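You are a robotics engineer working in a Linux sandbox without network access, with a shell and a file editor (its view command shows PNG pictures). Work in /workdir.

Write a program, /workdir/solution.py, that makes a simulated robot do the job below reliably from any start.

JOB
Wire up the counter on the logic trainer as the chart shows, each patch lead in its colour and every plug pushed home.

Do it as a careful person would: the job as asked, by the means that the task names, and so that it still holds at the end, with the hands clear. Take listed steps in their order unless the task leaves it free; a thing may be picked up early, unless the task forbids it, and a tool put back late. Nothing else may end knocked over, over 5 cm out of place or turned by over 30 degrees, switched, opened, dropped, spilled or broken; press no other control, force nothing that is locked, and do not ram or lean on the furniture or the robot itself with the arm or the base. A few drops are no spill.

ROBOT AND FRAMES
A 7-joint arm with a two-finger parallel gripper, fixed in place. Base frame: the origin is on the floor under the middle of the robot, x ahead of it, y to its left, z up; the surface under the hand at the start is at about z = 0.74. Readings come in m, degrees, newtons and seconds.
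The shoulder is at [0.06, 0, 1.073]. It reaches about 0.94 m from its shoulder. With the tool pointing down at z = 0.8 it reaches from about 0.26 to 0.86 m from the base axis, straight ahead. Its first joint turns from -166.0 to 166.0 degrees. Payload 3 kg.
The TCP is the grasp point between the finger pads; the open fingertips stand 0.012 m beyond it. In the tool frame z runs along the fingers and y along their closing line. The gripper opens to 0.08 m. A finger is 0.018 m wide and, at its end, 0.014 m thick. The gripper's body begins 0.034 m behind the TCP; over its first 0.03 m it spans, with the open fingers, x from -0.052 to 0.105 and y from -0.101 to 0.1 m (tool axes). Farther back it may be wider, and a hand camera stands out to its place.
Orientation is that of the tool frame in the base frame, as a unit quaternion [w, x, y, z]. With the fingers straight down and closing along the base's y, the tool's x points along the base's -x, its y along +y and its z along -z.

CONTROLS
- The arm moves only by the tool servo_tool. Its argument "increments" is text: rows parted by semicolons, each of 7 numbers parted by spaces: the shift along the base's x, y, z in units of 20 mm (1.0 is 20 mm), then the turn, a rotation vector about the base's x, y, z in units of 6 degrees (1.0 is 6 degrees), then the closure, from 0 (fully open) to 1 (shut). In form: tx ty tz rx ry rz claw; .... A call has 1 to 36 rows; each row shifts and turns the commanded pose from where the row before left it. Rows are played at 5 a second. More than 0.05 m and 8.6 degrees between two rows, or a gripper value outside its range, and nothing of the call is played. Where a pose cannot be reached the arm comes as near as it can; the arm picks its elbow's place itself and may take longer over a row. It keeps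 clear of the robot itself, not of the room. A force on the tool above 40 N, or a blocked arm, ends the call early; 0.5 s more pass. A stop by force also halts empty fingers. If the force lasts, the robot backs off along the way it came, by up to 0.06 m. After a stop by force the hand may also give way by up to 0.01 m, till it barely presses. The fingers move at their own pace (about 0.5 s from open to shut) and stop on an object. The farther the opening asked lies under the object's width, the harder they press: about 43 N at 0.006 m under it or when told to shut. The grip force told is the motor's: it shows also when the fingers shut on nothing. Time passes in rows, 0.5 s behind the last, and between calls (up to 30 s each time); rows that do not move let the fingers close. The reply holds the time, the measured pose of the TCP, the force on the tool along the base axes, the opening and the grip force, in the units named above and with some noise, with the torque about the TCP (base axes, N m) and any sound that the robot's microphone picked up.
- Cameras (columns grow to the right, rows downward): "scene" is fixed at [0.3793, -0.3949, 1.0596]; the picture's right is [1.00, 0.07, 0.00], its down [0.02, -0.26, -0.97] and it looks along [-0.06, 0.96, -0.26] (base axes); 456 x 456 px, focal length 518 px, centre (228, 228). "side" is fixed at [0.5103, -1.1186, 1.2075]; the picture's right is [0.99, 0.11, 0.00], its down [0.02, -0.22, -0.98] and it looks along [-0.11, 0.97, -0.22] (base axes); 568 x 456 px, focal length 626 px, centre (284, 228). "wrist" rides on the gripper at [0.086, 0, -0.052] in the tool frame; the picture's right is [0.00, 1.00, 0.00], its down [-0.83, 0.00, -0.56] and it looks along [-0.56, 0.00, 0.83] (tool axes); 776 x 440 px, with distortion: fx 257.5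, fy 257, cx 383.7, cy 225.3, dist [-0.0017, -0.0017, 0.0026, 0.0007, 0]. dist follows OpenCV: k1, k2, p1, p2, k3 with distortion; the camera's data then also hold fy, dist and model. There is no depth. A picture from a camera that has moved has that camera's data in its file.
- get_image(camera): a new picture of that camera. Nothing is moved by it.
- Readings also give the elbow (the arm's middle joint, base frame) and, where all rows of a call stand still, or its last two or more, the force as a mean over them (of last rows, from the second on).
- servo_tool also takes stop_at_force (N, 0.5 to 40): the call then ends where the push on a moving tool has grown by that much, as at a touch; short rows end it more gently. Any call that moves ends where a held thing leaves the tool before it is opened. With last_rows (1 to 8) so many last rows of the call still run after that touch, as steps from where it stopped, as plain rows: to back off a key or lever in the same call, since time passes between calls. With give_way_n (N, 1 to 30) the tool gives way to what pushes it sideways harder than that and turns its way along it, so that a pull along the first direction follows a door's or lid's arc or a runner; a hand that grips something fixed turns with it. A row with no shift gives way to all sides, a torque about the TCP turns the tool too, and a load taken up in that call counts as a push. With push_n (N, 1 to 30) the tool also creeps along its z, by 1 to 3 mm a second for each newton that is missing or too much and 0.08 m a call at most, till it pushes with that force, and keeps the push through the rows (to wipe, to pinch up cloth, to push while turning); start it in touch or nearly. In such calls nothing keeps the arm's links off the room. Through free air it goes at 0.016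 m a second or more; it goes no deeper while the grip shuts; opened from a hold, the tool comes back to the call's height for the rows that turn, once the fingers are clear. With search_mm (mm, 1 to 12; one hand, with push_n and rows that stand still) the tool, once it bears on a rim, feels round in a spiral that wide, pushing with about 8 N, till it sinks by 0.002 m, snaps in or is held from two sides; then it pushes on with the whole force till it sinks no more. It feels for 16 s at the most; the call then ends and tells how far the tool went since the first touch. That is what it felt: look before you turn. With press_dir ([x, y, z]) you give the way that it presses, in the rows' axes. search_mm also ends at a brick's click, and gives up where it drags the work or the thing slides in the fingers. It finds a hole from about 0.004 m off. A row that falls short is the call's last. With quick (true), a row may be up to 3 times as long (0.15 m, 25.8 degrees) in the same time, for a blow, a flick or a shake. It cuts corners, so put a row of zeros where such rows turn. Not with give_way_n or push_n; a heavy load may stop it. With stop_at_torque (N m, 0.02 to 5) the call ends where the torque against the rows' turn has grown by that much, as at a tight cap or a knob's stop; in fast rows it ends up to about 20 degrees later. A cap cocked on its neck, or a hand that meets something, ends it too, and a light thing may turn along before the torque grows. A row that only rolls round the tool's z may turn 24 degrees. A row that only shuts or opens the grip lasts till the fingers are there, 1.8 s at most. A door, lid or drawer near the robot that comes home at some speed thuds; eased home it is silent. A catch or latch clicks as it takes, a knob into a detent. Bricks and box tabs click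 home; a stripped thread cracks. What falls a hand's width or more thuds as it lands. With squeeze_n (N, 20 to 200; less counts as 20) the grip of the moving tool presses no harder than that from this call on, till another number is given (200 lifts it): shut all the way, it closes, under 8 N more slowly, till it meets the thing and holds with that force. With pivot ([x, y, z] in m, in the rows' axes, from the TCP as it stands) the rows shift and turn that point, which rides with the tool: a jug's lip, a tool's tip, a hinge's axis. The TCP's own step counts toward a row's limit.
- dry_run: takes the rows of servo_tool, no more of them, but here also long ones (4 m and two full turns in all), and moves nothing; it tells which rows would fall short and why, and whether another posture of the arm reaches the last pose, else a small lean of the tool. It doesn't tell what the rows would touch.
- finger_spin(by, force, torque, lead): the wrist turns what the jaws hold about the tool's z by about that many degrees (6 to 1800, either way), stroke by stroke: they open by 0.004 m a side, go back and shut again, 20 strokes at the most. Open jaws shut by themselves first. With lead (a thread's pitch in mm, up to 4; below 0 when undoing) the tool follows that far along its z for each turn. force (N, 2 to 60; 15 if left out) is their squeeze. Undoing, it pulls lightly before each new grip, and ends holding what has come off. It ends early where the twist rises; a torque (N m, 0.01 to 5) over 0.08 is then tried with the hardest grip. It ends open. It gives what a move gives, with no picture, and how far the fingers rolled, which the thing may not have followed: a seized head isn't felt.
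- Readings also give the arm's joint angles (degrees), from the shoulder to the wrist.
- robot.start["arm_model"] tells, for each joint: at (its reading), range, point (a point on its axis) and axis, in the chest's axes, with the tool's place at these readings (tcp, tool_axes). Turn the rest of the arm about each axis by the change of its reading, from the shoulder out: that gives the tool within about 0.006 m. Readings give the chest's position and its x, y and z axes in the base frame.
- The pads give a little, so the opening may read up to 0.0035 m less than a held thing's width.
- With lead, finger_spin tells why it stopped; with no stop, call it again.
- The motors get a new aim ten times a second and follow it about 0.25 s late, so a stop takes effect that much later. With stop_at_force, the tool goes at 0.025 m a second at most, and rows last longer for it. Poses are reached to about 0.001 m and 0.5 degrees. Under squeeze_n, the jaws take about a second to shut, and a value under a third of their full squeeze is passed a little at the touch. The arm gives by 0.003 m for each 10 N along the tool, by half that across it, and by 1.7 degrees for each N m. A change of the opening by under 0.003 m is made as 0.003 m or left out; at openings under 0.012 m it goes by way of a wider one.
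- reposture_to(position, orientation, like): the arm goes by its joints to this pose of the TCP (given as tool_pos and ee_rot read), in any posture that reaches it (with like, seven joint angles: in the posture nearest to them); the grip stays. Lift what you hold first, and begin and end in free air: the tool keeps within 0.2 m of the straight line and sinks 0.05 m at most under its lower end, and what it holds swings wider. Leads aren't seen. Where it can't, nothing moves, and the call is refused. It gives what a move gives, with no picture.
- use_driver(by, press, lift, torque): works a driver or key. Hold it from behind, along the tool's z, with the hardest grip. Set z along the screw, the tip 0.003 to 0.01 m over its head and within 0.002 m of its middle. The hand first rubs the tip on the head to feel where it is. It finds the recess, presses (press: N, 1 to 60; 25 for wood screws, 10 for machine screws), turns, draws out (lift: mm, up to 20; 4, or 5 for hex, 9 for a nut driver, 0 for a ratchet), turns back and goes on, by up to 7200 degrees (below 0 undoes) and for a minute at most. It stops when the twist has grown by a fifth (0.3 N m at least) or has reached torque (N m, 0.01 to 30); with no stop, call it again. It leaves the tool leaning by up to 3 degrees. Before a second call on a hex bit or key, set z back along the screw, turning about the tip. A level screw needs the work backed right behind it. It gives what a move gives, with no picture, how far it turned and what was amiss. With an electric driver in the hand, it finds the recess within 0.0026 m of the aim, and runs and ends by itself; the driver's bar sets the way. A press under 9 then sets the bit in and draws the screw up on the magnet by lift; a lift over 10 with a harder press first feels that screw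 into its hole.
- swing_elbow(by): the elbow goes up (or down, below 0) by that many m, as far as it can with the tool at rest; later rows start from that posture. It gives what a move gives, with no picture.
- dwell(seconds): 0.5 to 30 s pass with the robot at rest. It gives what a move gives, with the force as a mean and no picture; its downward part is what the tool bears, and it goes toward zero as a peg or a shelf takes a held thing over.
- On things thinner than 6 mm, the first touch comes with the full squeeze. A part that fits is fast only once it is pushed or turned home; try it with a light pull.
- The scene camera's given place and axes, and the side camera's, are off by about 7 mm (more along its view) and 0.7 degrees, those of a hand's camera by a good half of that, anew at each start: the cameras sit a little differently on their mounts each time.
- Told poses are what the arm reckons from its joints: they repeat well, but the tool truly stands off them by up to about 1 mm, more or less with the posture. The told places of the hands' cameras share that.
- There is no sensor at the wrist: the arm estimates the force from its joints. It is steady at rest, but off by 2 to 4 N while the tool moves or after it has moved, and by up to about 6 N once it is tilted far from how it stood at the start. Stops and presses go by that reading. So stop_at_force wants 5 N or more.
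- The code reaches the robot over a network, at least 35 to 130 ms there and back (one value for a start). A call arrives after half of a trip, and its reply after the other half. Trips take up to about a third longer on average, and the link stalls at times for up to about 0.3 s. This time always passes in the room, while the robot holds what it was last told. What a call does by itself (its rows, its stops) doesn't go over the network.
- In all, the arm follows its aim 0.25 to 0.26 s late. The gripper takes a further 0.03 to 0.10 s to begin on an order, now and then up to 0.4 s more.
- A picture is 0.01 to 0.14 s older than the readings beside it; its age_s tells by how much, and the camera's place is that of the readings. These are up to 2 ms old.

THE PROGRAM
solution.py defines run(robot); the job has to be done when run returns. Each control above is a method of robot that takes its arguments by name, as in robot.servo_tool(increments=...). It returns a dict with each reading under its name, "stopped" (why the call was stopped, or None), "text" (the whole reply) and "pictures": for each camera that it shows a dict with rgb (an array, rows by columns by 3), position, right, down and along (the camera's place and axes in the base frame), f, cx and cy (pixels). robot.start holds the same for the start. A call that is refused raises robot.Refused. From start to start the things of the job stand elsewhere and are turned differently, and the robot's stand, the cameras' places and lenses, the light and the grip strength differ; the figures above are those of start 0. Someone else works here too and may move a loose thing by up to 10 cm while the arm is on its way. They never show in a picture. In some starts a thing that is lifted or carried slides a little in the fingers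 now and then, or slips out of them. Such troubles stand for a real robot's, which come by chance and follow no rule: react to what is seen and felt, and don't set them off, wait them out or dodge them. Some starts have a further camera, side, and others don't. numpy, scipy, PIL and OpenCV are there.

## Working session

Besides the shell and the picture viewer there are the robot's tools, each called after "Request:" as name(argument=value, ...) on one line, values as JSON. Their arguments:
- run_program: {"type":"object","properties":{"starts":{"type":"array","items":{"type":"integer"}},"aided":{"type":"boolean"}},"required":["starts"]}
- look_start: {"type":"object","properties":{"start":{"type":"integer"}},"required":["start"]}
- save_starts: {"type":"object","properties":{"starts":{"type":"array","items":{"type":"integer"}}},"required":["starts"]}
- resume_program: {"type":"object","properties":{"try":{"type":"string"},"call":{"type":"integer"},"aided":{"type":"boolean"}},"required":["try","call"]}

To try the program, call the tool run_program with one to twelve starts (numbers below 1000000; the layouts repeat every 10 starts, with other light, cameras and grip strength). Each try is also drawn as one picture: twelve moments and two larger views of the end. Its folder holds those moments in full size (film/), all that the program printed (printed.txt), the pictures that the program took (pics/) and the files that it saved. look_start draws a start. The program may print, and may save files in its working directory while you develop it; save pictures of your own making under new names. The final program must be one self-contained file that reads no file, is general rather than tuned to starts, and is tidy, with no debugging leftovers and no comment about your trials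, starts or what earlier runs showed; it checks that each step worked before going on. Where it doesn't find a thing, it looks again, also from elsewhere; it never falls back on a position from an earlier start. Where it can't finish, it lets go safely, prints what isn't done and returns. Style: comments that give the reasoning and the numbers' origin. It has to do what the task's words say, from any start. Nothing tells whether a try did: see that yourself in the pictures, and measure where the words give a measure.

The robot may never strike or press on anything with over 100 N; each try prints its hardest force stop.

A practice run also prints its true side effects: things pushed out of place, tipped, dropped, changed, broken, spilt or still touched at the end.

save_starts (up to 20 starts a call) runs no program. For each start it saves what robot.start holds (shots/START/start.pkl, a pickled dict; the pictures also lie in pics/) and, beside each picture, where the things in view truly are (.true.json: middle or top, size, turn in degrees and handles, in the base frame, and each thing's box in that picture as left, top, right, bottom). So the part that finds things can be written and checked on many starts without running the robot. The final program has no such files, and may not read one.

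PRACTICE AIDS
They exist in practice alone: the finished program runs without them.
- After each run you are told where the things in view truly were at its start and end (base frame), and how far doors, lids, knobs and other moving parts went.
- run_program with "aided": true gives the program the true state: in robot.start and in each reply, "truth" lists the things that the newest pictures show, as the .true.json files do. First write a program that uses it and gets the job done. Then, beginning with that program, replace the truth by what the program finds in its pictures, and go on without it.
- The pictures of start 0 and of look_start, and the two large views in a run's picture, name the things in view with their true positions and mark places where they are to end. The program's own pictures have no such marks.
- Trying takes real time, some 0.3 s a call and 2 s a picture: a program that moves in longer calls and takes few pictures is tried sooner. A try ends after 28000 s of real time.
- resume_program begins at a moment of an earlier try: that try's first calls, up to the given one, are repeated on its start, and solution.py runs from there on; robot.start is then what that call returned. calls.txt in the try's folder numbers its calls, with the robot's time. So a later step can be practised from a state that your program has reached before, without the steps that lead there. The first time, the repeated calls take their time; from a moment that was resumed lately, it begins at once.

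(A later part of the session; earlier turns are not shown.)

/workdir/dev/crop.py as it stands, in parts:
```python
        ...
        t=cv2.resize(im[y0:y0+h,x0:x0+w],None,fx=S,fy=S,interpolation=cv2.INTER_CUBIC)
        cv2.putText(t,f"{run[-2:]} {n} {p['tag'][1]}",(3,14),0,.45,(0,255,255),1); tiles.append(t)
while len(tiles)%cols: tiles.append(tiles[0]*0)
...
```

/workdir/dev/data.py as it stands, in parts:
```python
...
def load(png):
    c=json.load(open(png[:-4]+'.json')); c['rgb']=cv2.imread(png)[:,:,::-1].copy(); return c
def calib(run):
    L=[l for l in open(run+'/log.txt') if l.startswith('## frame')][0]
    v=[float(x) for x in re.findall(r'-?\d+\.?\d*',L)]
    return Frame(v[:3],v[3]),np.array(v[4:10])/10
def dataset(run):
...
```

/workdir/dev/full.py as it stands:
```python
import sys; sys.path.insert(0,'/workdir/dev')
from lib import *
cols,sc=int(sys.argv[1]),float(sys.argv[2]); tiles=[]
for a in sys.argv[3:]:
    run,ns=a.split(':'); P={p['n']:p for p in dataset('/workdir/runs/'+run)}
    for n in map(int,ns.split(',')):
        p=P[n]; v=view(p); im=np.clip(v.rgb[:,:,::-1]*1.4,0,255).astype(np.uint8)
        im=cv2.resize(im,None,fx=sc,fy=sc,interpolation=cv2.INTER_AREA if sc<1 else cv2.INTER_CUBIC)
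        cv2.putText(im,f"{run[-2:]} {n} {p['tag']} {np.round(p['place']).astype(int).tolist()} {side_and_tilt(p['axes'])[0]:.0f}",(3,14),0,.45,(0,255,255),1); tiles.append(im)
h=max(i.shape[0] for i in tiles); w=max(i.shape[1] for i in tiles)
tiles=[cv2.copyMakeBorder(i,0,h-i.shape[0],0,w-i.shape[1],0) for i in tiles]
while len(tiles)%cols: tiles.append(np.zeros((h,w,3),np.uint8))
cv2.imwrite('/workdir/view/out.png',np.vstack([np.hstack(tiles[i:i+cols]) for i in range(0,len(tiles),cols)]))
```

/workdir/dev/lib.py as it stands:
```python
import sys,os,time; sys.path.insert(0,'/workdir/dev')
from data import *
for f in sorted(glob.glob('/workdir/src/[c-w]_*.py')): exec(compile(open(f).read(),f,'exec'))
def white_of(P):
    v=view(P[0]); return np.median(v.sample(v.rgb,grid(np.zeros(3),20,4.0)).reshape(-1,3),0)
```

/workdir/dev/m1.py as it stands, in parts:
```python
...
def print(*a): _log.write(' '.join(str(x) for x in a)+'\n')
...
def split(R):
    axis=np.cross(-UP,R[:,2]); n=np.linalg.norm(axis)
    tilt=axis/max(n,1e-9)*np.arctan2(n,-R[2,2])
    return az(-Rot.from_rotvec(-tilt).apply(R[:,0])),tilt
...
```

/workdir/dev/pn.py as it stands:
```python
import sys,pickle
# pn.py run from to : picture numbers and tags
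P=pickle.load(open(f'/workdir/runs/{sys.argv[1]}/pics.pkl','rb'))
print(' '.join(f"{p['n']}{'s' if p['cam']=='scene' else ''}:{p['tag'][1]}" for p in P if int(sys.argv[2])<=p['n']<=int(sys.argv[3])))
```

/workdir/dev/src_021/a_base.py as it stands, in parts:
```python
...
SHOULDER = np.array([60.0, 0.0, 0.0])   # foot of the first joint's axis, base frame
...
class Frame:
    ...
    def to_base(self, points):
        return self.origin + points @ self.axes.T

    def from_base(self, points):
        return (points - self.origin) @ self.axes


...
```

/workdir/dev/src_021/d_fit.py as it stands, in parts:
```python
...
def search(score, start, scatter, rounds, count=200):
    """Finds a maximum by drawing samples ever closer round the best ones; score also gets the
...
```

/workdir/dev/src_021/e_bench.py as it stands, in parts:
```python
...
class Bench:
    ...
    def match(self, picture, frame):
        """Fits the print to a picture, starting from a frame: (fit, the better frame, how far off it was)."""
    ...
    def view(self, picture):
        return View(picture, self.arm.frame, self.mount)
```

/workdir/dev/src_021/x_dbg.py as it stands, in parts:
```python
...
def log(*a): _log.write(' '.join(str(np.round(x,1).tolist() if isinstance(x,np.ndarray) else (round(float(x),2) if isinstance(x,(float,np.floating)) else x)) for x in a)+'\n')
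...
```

View /workdir/view/out.png

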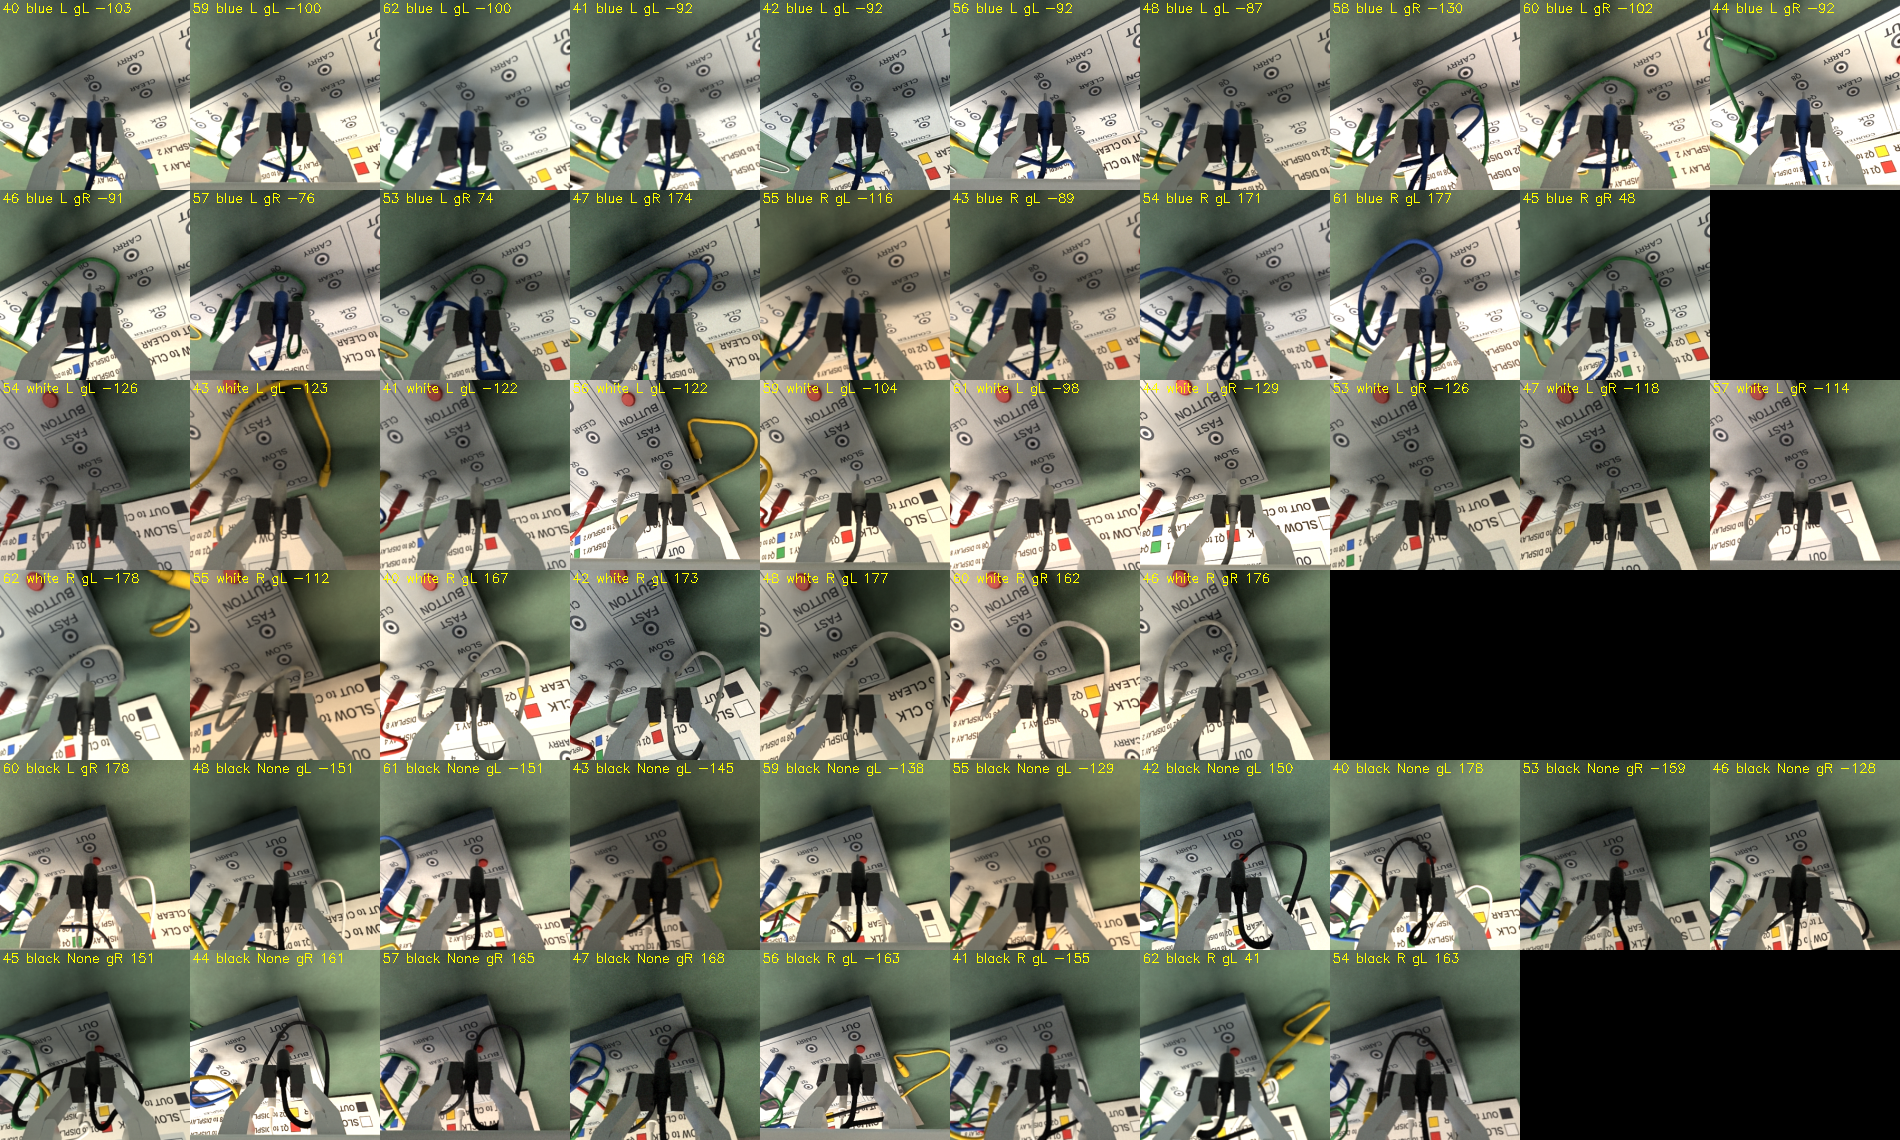

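```bash
cd /workdir; for r in runs/018_* runs/02[01]_*; do echo -n "${r: -2}:$(grep '^## frame' $r/log.txt | sed 's/.*edges.*\], \[\(.*\)\]\]/\1/' | awk -F, '{print -150-$3}') "; done; echo; python3 - <<'E'
import pickle
R=pickle.load(open('/workdir/dev/t34.pkl','rb')); A={r['run']:r['hand'] for r in R['black_aside']}
print(sorted((str(A.get(r['run'])),r['second'][1],r['run'][-2:]) for r in R['black']))
E
python3 dev/pn.py 020_start53 120 175; python3 dev/pn.py 021_start57 130 172;
```

```text
40:-234 41:-228 42:-212 43:-228 44:-230 45:-251 46:-228 47:-248 48:-245 49: 53:-228 54:-230 55:-253 56:-227 57:-247 58:-245 59:-229 60:-234 61:-228 62:-214 
[('L', -163, '56'), ('L', -159, '53'), ('L', -155, '41'), ('L', -151, '48'), ('L', -151, '61'), ('L', -145, '43'), ('L', -138, '59'), ('L', -128, '46'), ('L', 41, '62'), ('R', -129, '55'), ('R', 150, '42'), ('R', 151, '45'), ('R', 161, '44'), ('R', 163, '54'), ('R', 165, '57'), ('R', 168, '47'), ('R', 178, '40'), ('R', 178, '60')]
125s:up 127:find 129:find 131:find 133:near 135:near 142s:hang 145s:laid 147:before 154:upright 156:hover 160:touch 165:in 171s:up 173:find 175:find
136s:hang 138s:laid 140:before 147:upright 149:hover 153:touch 158:in 163s:up 166:find 168:find 170:find 172:find
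```

```bash
cd /workdir; python3 dev/full.py 4 0.75 021_start57:129,138,163,166 020_start53:135,145,171,173
```

```text
(no output)
```

View /workdir/view/out.png

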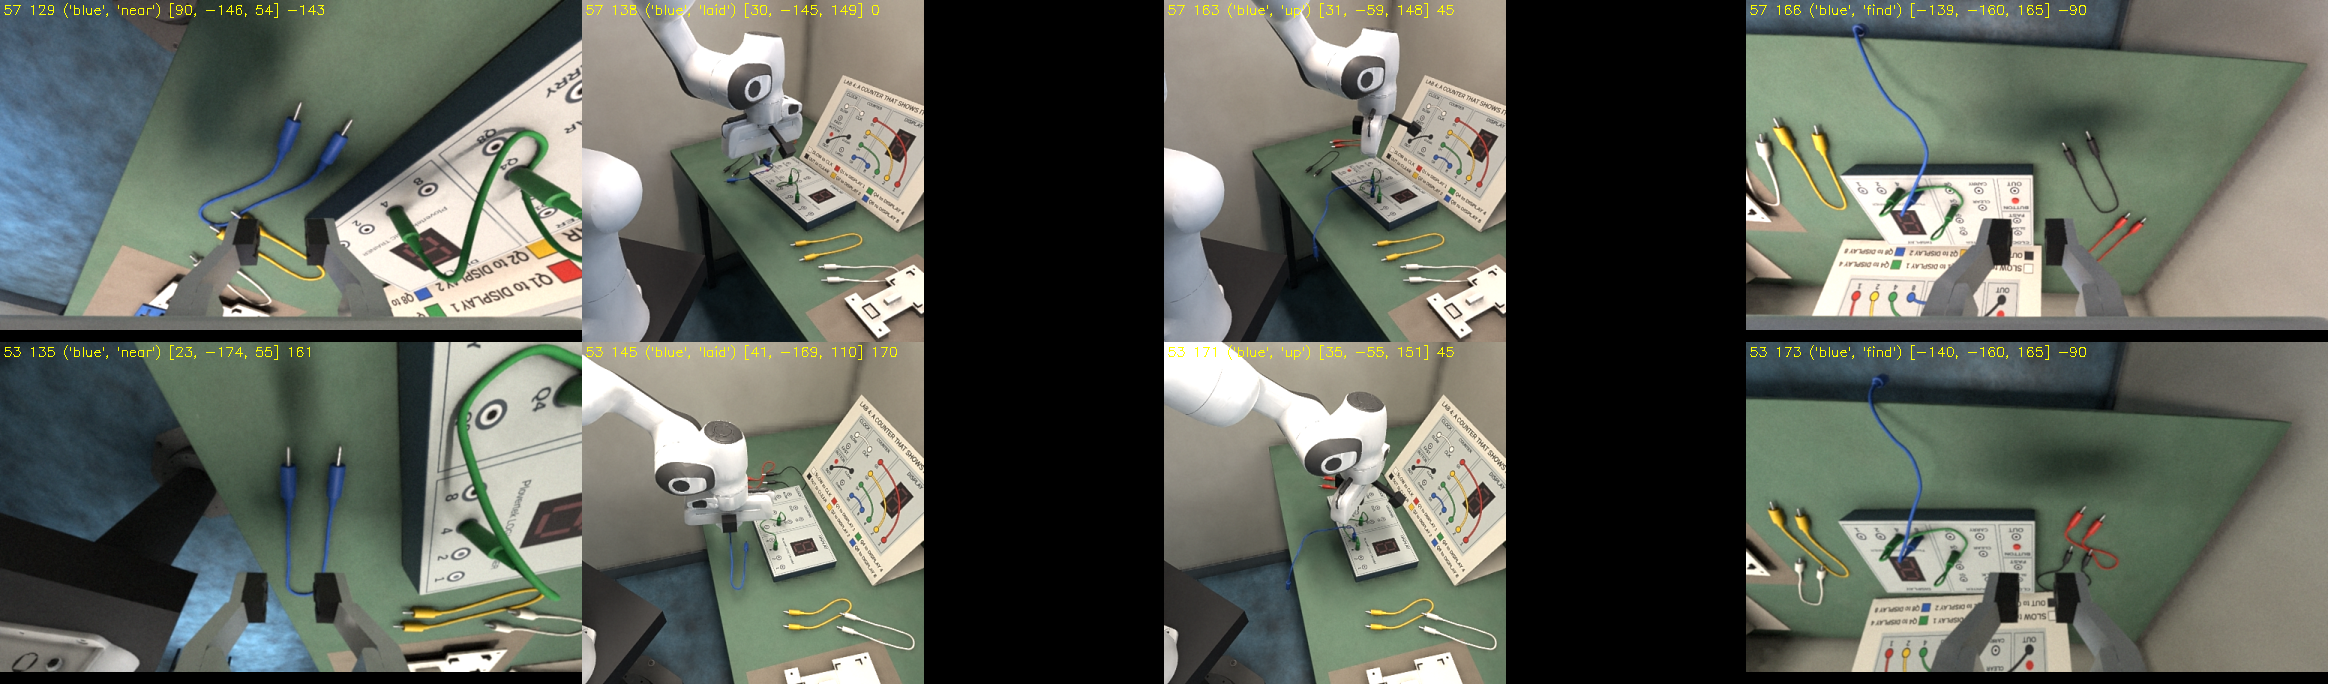

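```bash
cd /workdir; sed -n '/## ===== blue 8 0/,/## before/p' runs/020_start53/log.txt | tail -13 | cut -c1-330; sed -n '/## ===== blue 8 0/,/## before/p' runs/021_start57/log.txt | tail -11 | cut -c1-330; grep -h "stopped" runs/02[01]_*/log.txt | grep -v "changed by as much" | sed 's/.*stopped.: //' | sed 's/[0-9]\+/N/g' | cut -c1-110 | sort | uniq -c | sort -rn | head
```

```text
  137 serv 257.9 [8.7, -169.1, -19.6] 162 0 F [-0.8, -1.5, -0.1] w 24.2 q [102, 30, -23, 138, 40, 17, 105] 739s {'stop_at_force': 8} 
  138 serv 259.8 [8.4, -169.6, -19.9] 162 0 F [-0.9, -2.7, -0.7] w 10.9 q [102, 30, -23, 138, 40, 17, 105] 748s {'squeeze_n': 20} 
  139 serv 261.3 [8.5, -169.9, 70.0] 161 0 F [-2.1, -1.8, -1.2] w 10.9 q [122, 18, -46, 142, 28, 28, 114] 755s  
  140 serv 263.1 [8.3, -170.1, 161.9] 161 0 F [-0.6, -2.9, 0.1] w 10.9 q [164, 24, -91, 140, 35, 46, 109] 761s  {'out of reach, approached as far as the arm can': "row 6 (row 6: the arm would meet the robot's body; short by 0.006 m and 0.0 degrees)"}
  141 serv 263.9 [7.9, -169.4, 162.0] 166 0 F [-0.2, -1.8, 0.3] w 10.9 q [164, 26, -90, 140, 37, 47, 103] 764s  {'out of reach, approached as far as the arm can': "row 1 (row 1: the arm would meet the robot's body; short by 0.001 m and 3.0 degrees)"}
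## hang not seen
  143 serv 264.7 [6.4, -168.8, 161.8] 170 0 F [0.4, -2.6, -0.9] w 10.9 q [164, 25, -90, 140, 36, 46, 100] 768s  {'out of reach, approached as far as the arm can': "row 1 (row 1: the arm would meet the robot's body; short by 0.001 m and 4.0 degrees)"}
  144 serv 266.2 [40.6, -169.4, 110.1] 170 0 F [0.1, -3.2, 0.4] w 10.9 q [149, 24, -77, 143, 40, 38, 93] 773s  
## laid not seen
  146 serv 274.1 [99.8, -133.5, 71.2] 90 0 F [-2.1, -0.1, 0.6] w 10.9 q [84, 13, -22, 142, 12, 26, -174] 803s  
   track [0.0, -0.0, 0.0] 0.0 0.92
   seen 0.82 prior 87.87 beta 103.87 c [11.4, 0.7, 7.9] lane [100.0, -85.0, 0.0]
## before not seen
  132 serv 261.9 [77.8, -155.4, -20.4] -142 0 F [-1.7, -0.8, 0.0] w 11.0 q [60, 23, -2, 150, 6, 6, 56] 797s {'squeeze_n': 20} 
  133 serv 263.6 [78.0, -154.6, 70.2] -143 0 F [-1.4, -0.4, 0.0] w 11.0 q [64, 6, -6, 154, 2, 21, 61] 804s  
  134 serv 267.6 [77.1, -155.1, 384.4] -143 0 F [0.2, -0.5, -0.1] w 11.0 q [63, -26, -5, 133, -2, 74, 64] 815s  
  135 serv 272.6 [-123.4, -144.5, 384.7] 0 0 F [-0.1, 0.1, 0.9] w 11.0 q [93, -12, -11, 119, -3, 73, -55] 831s  
## hang not seen
  137 serv 277.9 [30.1, -144.6, 149.3] 0 0 F [-0.4, -0.1, 2.1] w 11.0 q [85, -5, -22, 150, -3, 35, -73] 849s  
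## laid not seen
  139 serv 281.0 [100.9, -132.9, 70.0] 90 0 F [-1.3, -0.2, 1.1] w 11.0 q [80, 8, -24, 150, 9, 22, -180] 859s  
   track [-0.3, 0.1, 0.0] 0.0 0.9
   seen 0.86 prior 89.57 beta 89.57 c [11.2, 0.0, 9.6] lane [100.0, -85.0, 0.0]
## before not seen
      7 'stopped in row N: the force on the tool passed its limit at N N (the readings are from after the stop); the c
```

```bash
cd /workdir; grep -c "out of reach" runs/018_*/log.txt runs/02[01]_*/log.txt | grep -v ':0' | tr '\n' ' '; echo; cat > dev/t36.py <<'E'
import re,glob,sys
rows=[]
for run in sorted(sum([glob.glob('/workdir/runs/%s_*'%a) for a in sys.argv[1:]],[])):
    L=open(run+'/log.txt').read().split('\n'); n=0
    for i,l in enumerate(L):
        m=re.match(r'\s+(\d+) (serv|repo)',l)
        if m: n=int(m.group(1))
        if run.endswith('021_start58') and n>200: break
        if l.startswith('## ====='): cur=l.split()[2:4]
        if l.startswith('   seen'): seen=l
        if l.startswith('## before c'): bef=re.search(r'c (\[.*?\]) tilt (\d+)',l).groups()
        if l.startswith('   swing'):
            m=re.search(r'c (\[.*?\]) tilt (\d+)',L[i-1]); s1=float(l.split()[1])
            s2=[float(x.split()[2]) for x in L[i+1:i+4] if x.startswith('## swing')]
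            if m and int(m.group(2))<40:
                rows.append((run[-2:],n,cur,eval(m.group(1)),int(m.group(2)),s1,s2,re.search(r'\[.*?\]',L[i-2]).group(0),bef))
print(len(rows))
for r in rows:
    if r[4]>4 or (r[6] and abs(r[6][0])>4) or r[3][2]>22.5: print(*r)
print('second views',sum(bool(r[6]) for r in rows))
import numpy as np
print('z pct',np.percentile([r[3][2] for r in rows],[0,5,25,50,75,95,100]))
E
python3 dev/t36.py 020 021
```

```text
runs/018_start40/log.txt:1 runs/018_start41/log.txt:10 runs/018_start45/log.txt:4 runs/020_start46/log.txt:5 runs/020_start47/log.txt:1 runs/020_start53/log.txt:3 runs/021_start55/log.txt:9 runs/021_start56/log.txt:4 runs/021_start57/log.txt:1 runs/021_start58/log.txt:101 runs/021_start61/log.txt:6 
142
46 50 ['green', '4'] [-3.7, 1.0, 20.5] 1 -5.05 [-5.05] [-4.7, -0.2, 21.7] ('[10.2, 0.4, 8.5]', '90')
46 185 ['blue', 'Q8'] [-1.4, 0.9, 17.3] 5 2.87 [] [-0.2, 0.7, 18.0] ('[9.1, 0.5, 9.7]', '72')
46 264 ['red', 'Q1'] [-3.0, 1.3, 21.7] 8 6.66 [6.66] [-2.6, 0.4, 21.6] ('[9.7, 1.2, 8.7]', '92')
46 629 ['black', 'OUT'] [-0.9, 1.3, 14.4] 7 2.99 [] [-0.2, 0.4, 15.3] ('[8.8, 0.8, 7.7]', '84')
48 466 ['red', '1'] [3.1, -1.2, 10.8] 9 -9.82 [-9.82] [2.9, -0.6, 10.2] ('[11.5, -1.9, 7.0]', '51')
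48 643 ['white', 'SLOW'] [-3.1, -1.7, 19.4] 3 -4.04 [-4.04] [-2.5, -0.9, 18.8] ('[10.2, -1.3, 11.2]', '73')
53 50 ['green', '4'] [-5.5, 0.2, 19.9] 0 25.0 [25.0] [-5.1, 0.6, 20.6] ('[8.6, 0.2, 8.5]', '90')
53 56 ['green', '4'] [-5.3, 0.7, 19.9] 1 25.0 [25.0] [-5.4, 0.7, 20.6] ('[8.6, 0.2, 8.5]', '90')
53 98 ['green', 'Q4'] [-6.2, 1.1, 19.7] 0 25.0 [25.0] [-6.3, 0.6, 21.2] ('[7.1, 0.2, 11.7]', '80')
53 104 ['green', 'Q4'] [-6.8, 0.3, 19.8] 0 25.0 [25.0] [-6.0, 0.6, 20.9] ('[7.1, 0.2, 11.7]', '80')
53 428 ['red', 'Q1'] [-6.3, 1.2, 18.5] 16 -17.27 [-17.27] [-5.5, -0.0, 16.5] ('[9.5, 1.3, 6.1]', '90')
54 90 ['green', 'Q4'] [-4.8, 0.1, 19.7] 1 -5.05 [-5.05] [-7.0, 0.4, 22.4] ('[8.6, 0.2, 11.6]', '73')
55 570 ['black', 'CLEAR'] [-6.4, 0.2, 25.5] 1 -0.39 [] [-7.0, 0.4, 24.9] ('[7.2, 0.7, 13.8]', '86')
56 372 ['yellow', '2'] [-3.5, 0.5, 19.2] 0 14.54 [14.54] [-5.4, 0.6, 20.7] ('[8.7, 0.9, 11.5]', '72')
56 378 ['yellow', '2'] [-3.2, 1.2, 19.0] 1 12.08 [9.69] [-5.4, 0.6, 20.7] ('[8.7, 0.9, 11.5]', '72')
56 823 ['white', 'SLOW'] [-5.3, 0.0, 26.3] 3 -4.42 [0.0] [-7.0, 0.3, 27.1] ('[8.8, 0.2, 14.9]', '85')
57 50 ['green', '4'] [-2.6, -0.6, 14.6] 6 2.16 [] [-0.7, 0.3, 15.4] ('[7.8, -0.4, 6.4]', '90')
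57 453 ['yellow', 'Q2'] [-6.8, 0.7, 18.6] 12 -12.59 [-12.59] [-3.6, -0.0, 15.7] ('[8.9, 0.7, 5.9]', '90')
57 544 ['white', 'CLK'] [-4.9, 0.9, 18.1] 8 -10.83 [-8.74] [-2.6, -0.0, 16.8] ('[9.2, -0.1, 5.7]', '90')
60 89 ['green', 'Q4'] [-1.9, -0.5, 14.2] 1 -8.12 [-4.96] [-2.8, -0.5, 23.2] ('[7.1, -0.0, 8.0]', '72')
60 387 ['yellow', '2'] [-5.0, 0.1, 21.2] 6 4.09 [4.09] [-4.2, -0.5, 22.4] ('[6.2, -0.1, 13.1]', '73')
61 89 ['green', 'Q4'] [-1.9, 0.3, 18.6] 6 11.39 [4.36] [-1.1, 0.4, 18.6] ('[8.2, 0.1, 10.4]', '72')
61 173 ['blue', 'Q8'] [54.1, -68.1, 64.6] 0 -0.85 [] [-0.5, 0.6, 15.9] ('[78.4, -67.2, 58.1]', '1')
61 327 ['yellow', 'Q2'] [-5.0, 0.7, 19.4] 6 -8.84 [-7.79] [-4.0, 0.1, 17.9] ('[10.2, 1.1, 7.7]', '90')
62 378 ['yellow', '2'] [0.1, -1.2, 25.6] 1 -14.23 [-14.23] [-1.6, -0.3, 24.5] ('[15.4, -0.3, 9.9]', '105')
62 1122 ['black', 'OUT'] [1.1, -1.4, 23.4] 0 0.57 [] [0.3, -0.6, 22.6] ('[12.2, -1.0, 16.5]', '65')
62 1274 ['yellow', 'Q2'] [-1.1, -0.6, 23.8] 0 0.53 [] [-0.0, -0.8, 22.8] ('[12.1, -1.1, 11.1]', '90')
second views 38
z pct [10.8   14.815 18.1   19.45  20.275 22.39  64.6  ]
```

```bash
cd /workdir; for r in 020_start46 021_start55 021_start56 021_start61 021_start57; do echo $r; grep "out of reach" runs/$r/log.txt | sed -e 's/ F \[[^]]*\]//' -e "s/{'out of reach, approached as far as the arm can': //" -e 's/ [0-9]*s / /' | cut -c1-200 | head -4; done; cat > dev/t37.py <<'E'
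from lib import *
tiles=[]
for a in sys.argv[1:]:
    run,ns=a.split(':'); P={p['n']:p for p in dataset('/workdir/runs/'+run)}
    for n in map(int,ns.split(',')):
        p=P[n]; v=view(p); im=np.clip(v.rgb[225:335,384-40:384+40,::-1]*1.6,0,255).astype(np.uint8); im=cv2.resize(im,None,fx=3,fy=3,interpolation=cv2.INTER_CUBIC)
        cv2.putText(im,f"{run[-2:]} {n} {p['tag'][1]}",(2,12),0,.42,(0,255,255),1); tiles.append(im)
while len(tiles)%8: tiles.append(tiles[0]*0)
cv2.imwrite('/workdir/view/out.png',np.vstack([np.hstack(tiles[i:i+8]) for i in range(0,len(tiles),8)]))
E
cd dev; python3 t37.py 021_start62:379,381,384,388 020_start53:51,53,61,65 021_start60:90,92,95,99 021_start57:454,456,459,463 021_start56:373,375,384,388 020_start46:265,267,51,53
```

```text
020_start46
  132 serv 256.2 [2.9, -189.6, 209.4] 158 0 w 10.8 q [164, 28, -102, 137, 34, 54, 112]  "row 8 (row 8: the arm would meet the robot's body; short by 0.006 m and 0.0 degrees)"}
  133 serv 257.5 [0.5, -188.5, 212.9] 174 0 w 10.8 q [164, 28, -102, 136, 34, 55, 97]  "row 3 (row 3: the arm would meet the robot's body; short by 0.005 m and 8.0 degrees)"}
  294 serv 555.3 [-307.4, -82.3, 384.5] 48 0 w 10.5 q [75, 51, 23, 29, -18, 102, -90]  'row 17 (row 17: the arm is stretched; short by 0.006 m and 0.0 degrees)'}
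  318 serv 602.1 [-226.7, 11.4, 336.2] 46 0 w 11.1 q [72, 56, 4, 27, -3, 98, -100]  'row 14 (row 14: the arm is stretched; short by 0.02 m and 0.0 degrees)'}
021_start55
  206 serv 404.1 [-220.7, 20.0, 288.6] -79 0 w 10.6 q [87, 59, -2, 28, 1, 93, 31]  'row 12 (row 12: the arm is stretched; short by 0.023 m and 0.0 degrees)'}
  231 serv 456.3 [-277.1, -91.7, 384.6] 17 0 w 10.9 q [92, 52, 12, 25, -10, 103, -54]  'row 15 (row 15: the arm is stretched; short by 0.008 m and 8.0 degrees)'}
  314 serv 609.0 [-264.8, -74.4, 384.4] 47 0 w 10.9 q [88, 52, 22, 27, -18, 102, -84]  'row 23 (row 23: the arm is stretched; short by 0.021 m and 0.0 degrees)'}
  444 serv 860.6 [-272.2, -84.7, 383.8] 47 0 w 2.6 q [90, 54, 21, 23, -17, 104, -84]  'row 25 (row 25: the arm is stretched; short by 0.013 m and 0.0 degrees)'}
021_start56
  127 serv 254.6 [3.9, -189.5, 206.8] 160 0 w 11.0 q [164, 28, -101, 137, 35, 54, 110]  "row 8 (row 8: the arm would meet the robot's body; short by 0.009 m and 0.0 degrees)"}
  128 serv 255.6 [3.0, -188.9, 208.4] 168 0 w 11.0 q [164, 28, -101, 137, 34, 54, 103]  "row 2 (row 2: the arm would meet the robot's body; short by 0.003 m and 7.0 degrees)"}
  237 serv 457.7 [-308.6, -84.9, 385.4] 47 0 w 11.0 q [79, 55, 17, 21, -14, 105, -91]  'row 22 (row 22: the arm is stretched; short by 0.004 m and 0.0 degrees)'}
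  898 serv 1666.3 [-228.3, -2.6, 358.9] 61 0 w 10.7 q [73, 52, 4, 30, -3, 99, -115]  'row 15 (row 15: the arm is stretched; short by 0.012 m and 0.0 degrees)'}
021_start61
  22 serv 38.0 [-198.5, 9.3, 220.1] -90 0 w 79.9 q [79, 67, -9, 23, 8, 90, 40]  'row 6 (row 6: the arm is stretched; short by 0.022 m and 0.0 degrees)'}
  232 serv 449.9 [-286.4, -62.7, 346.5] -118 0 w 10.9 q [89, 57, -2, 23, 2, 100, 71]  'row 14 (row 14: the arm is stretched; short by 0.01 m and 0.0 degrees)'}
  233 serv 451.9 [-289.7, -68.4, 354.0] -71 0 w 10.9 q [88, 56, 2, 23, -2, 101, 25]  'row 7 (row 7: the arm is stretched; short by 0.004 m and 8.0 degrees)'}
  316 serv 609.9 [-277.7, -77.6, 385.2] 47 0 w 11.1 q [83, 53, 23, 25, -19, 104, -90]  'row 23 (row 23: the arm is stretched; short by 0.005 m and 0.0 degrees)'}
021_start57
  359 serv 747.5 [-302.7, 53.8, 345.7] -113 0 w 11.0 q [84, 57, -1, 22, 1, 100, 58]  'row 14 (row 14: the arm is stretched; short by 0.011 m and 0.0 degrees)'}Traceback (most recent call last):
  File "/workdir/dev/t37.py", line 6, in <module>
    p=P[n]; v=view(p); im=np.clip(v.rgb[225:335,384-40:384+40,::-1]*1.6,0,255).astype(np.uint8); im=cv2.resize(im,None,fx=3,fy=3,interpolation=cv2.INTER_CUBIC)
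      ~^^^
KeyError: 459
```

View /workdir/view/out.png

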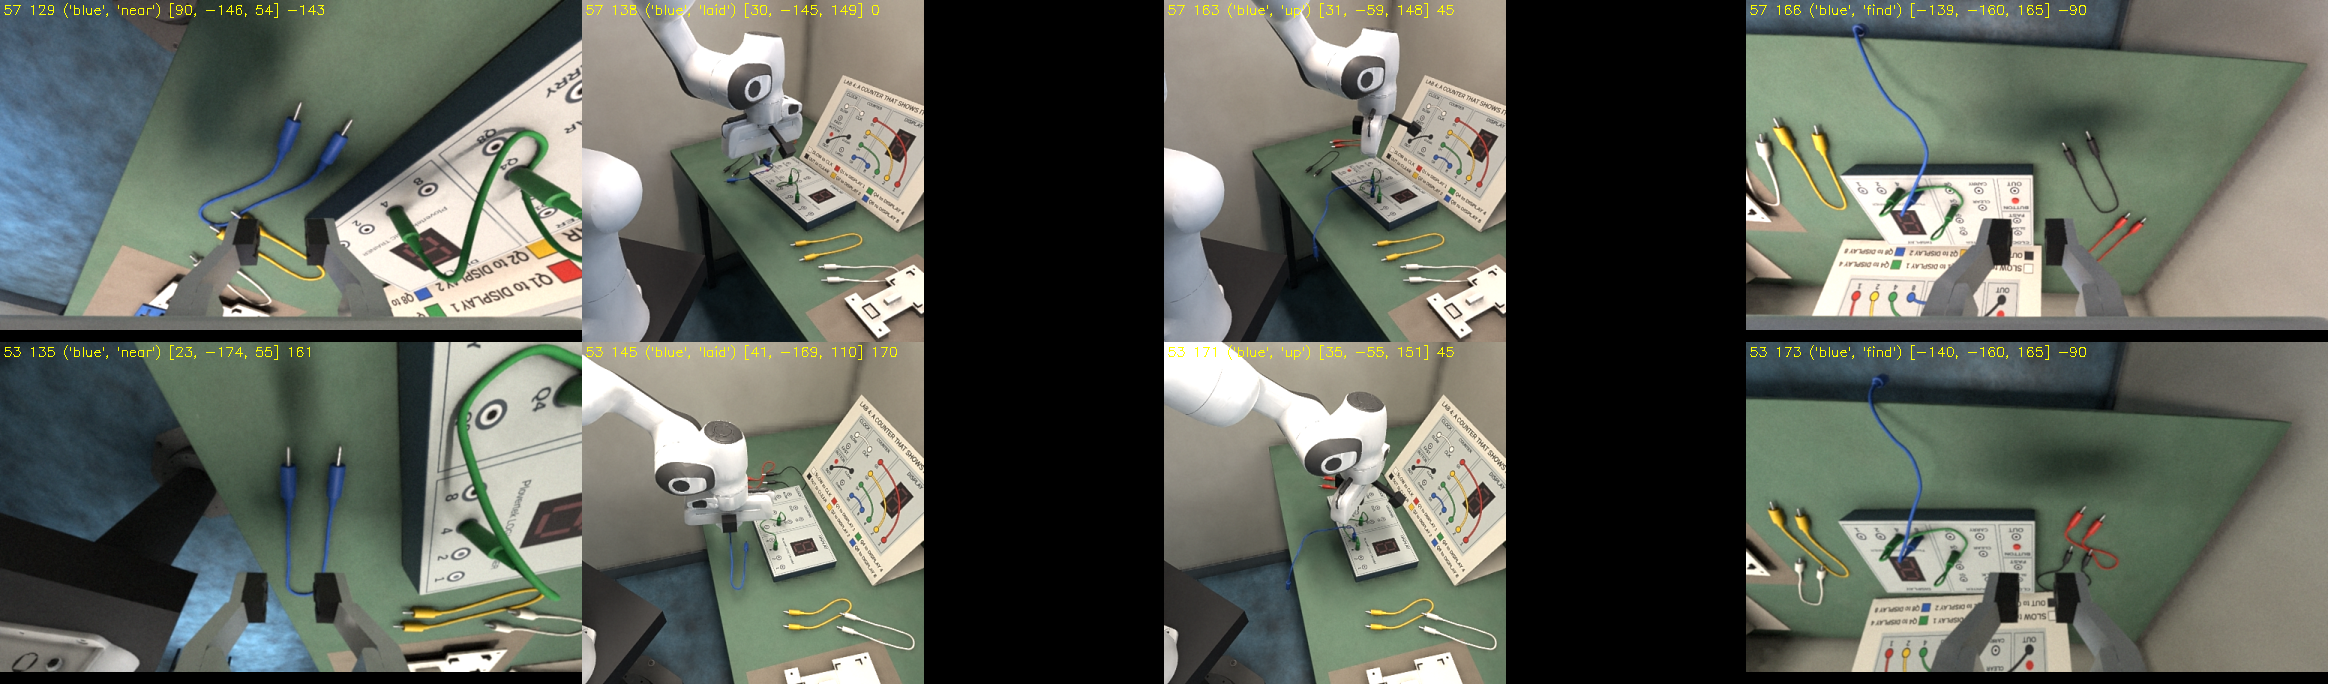

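```bash
cd /workdir/dev; cat > t38.py <<'E'
from lib import *
for run in sorted(glob.glob('/workdir/runs/02[01]_*')):
    if run[-2:] in('58','49'): continue
    fr,m=calib(run); out=[]
    for l in open(run+'/log.txt'):
        if 'is stretched' in l:
            p=fr.to_base(np.array(eval(re.search(r'\[.*?\]',l).group(0)))); r=np.linalg.norm((p-SHOULDER)[:2])
            out.append(round(np.hypot(r-88,p[2]+210-1073)))
    y=fr.to_base(np.array([-313,-84,385.])); r=np.linalg.norm((y-SHOULDER)[:2])
    print(run[-2:],'shoulder',np.round(fr.from_base(SHOULDER)[:2]),'stretched at',out[:5],'yard',round(np.hypot(r-88,y[2]+210-1073)))
E
python3 t38.py; python3 t37.py 021_start62:379,381,384,388 020_start53:51,53,57,59 021_start60:90,92,95,99 021_start57:454,456,545,547 021_start56:373,375,384,388 020_start46:265,267,51,53
```

```text
46 shoulder [ 210. -617.] stretched at [719, 721, 721] yard 722
47 shoulder [ 143. -563.] stretched at [720] yard 645
48 shoulder [ 257. -543.] stretched at [] yard 708
53 shoulder [ 209. -595.] stretched at [] yard 707
54 shoulder [ 237. -551.] stretched at [] yard 699
55 shoulder [ 300. -561.] stretched at [720, 720, 721, 720, 720] yard 750
56 shoulder [ 209. -617.] stretched at [719, 719] yard 722
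57 shoulder [ 142. -563.] stretched at [720] yard 644
59 shoulder [ 192. -571.] stretched at [] yard 681
60 shoulder [ 119. -544.] stretched at [] yard 618
61 shoulder [ 328. -589.] stretched at [721, 765, 767, 764, 765] yard 786
62 shoulder [ 180. -555.] stretched at [] yard 664
```

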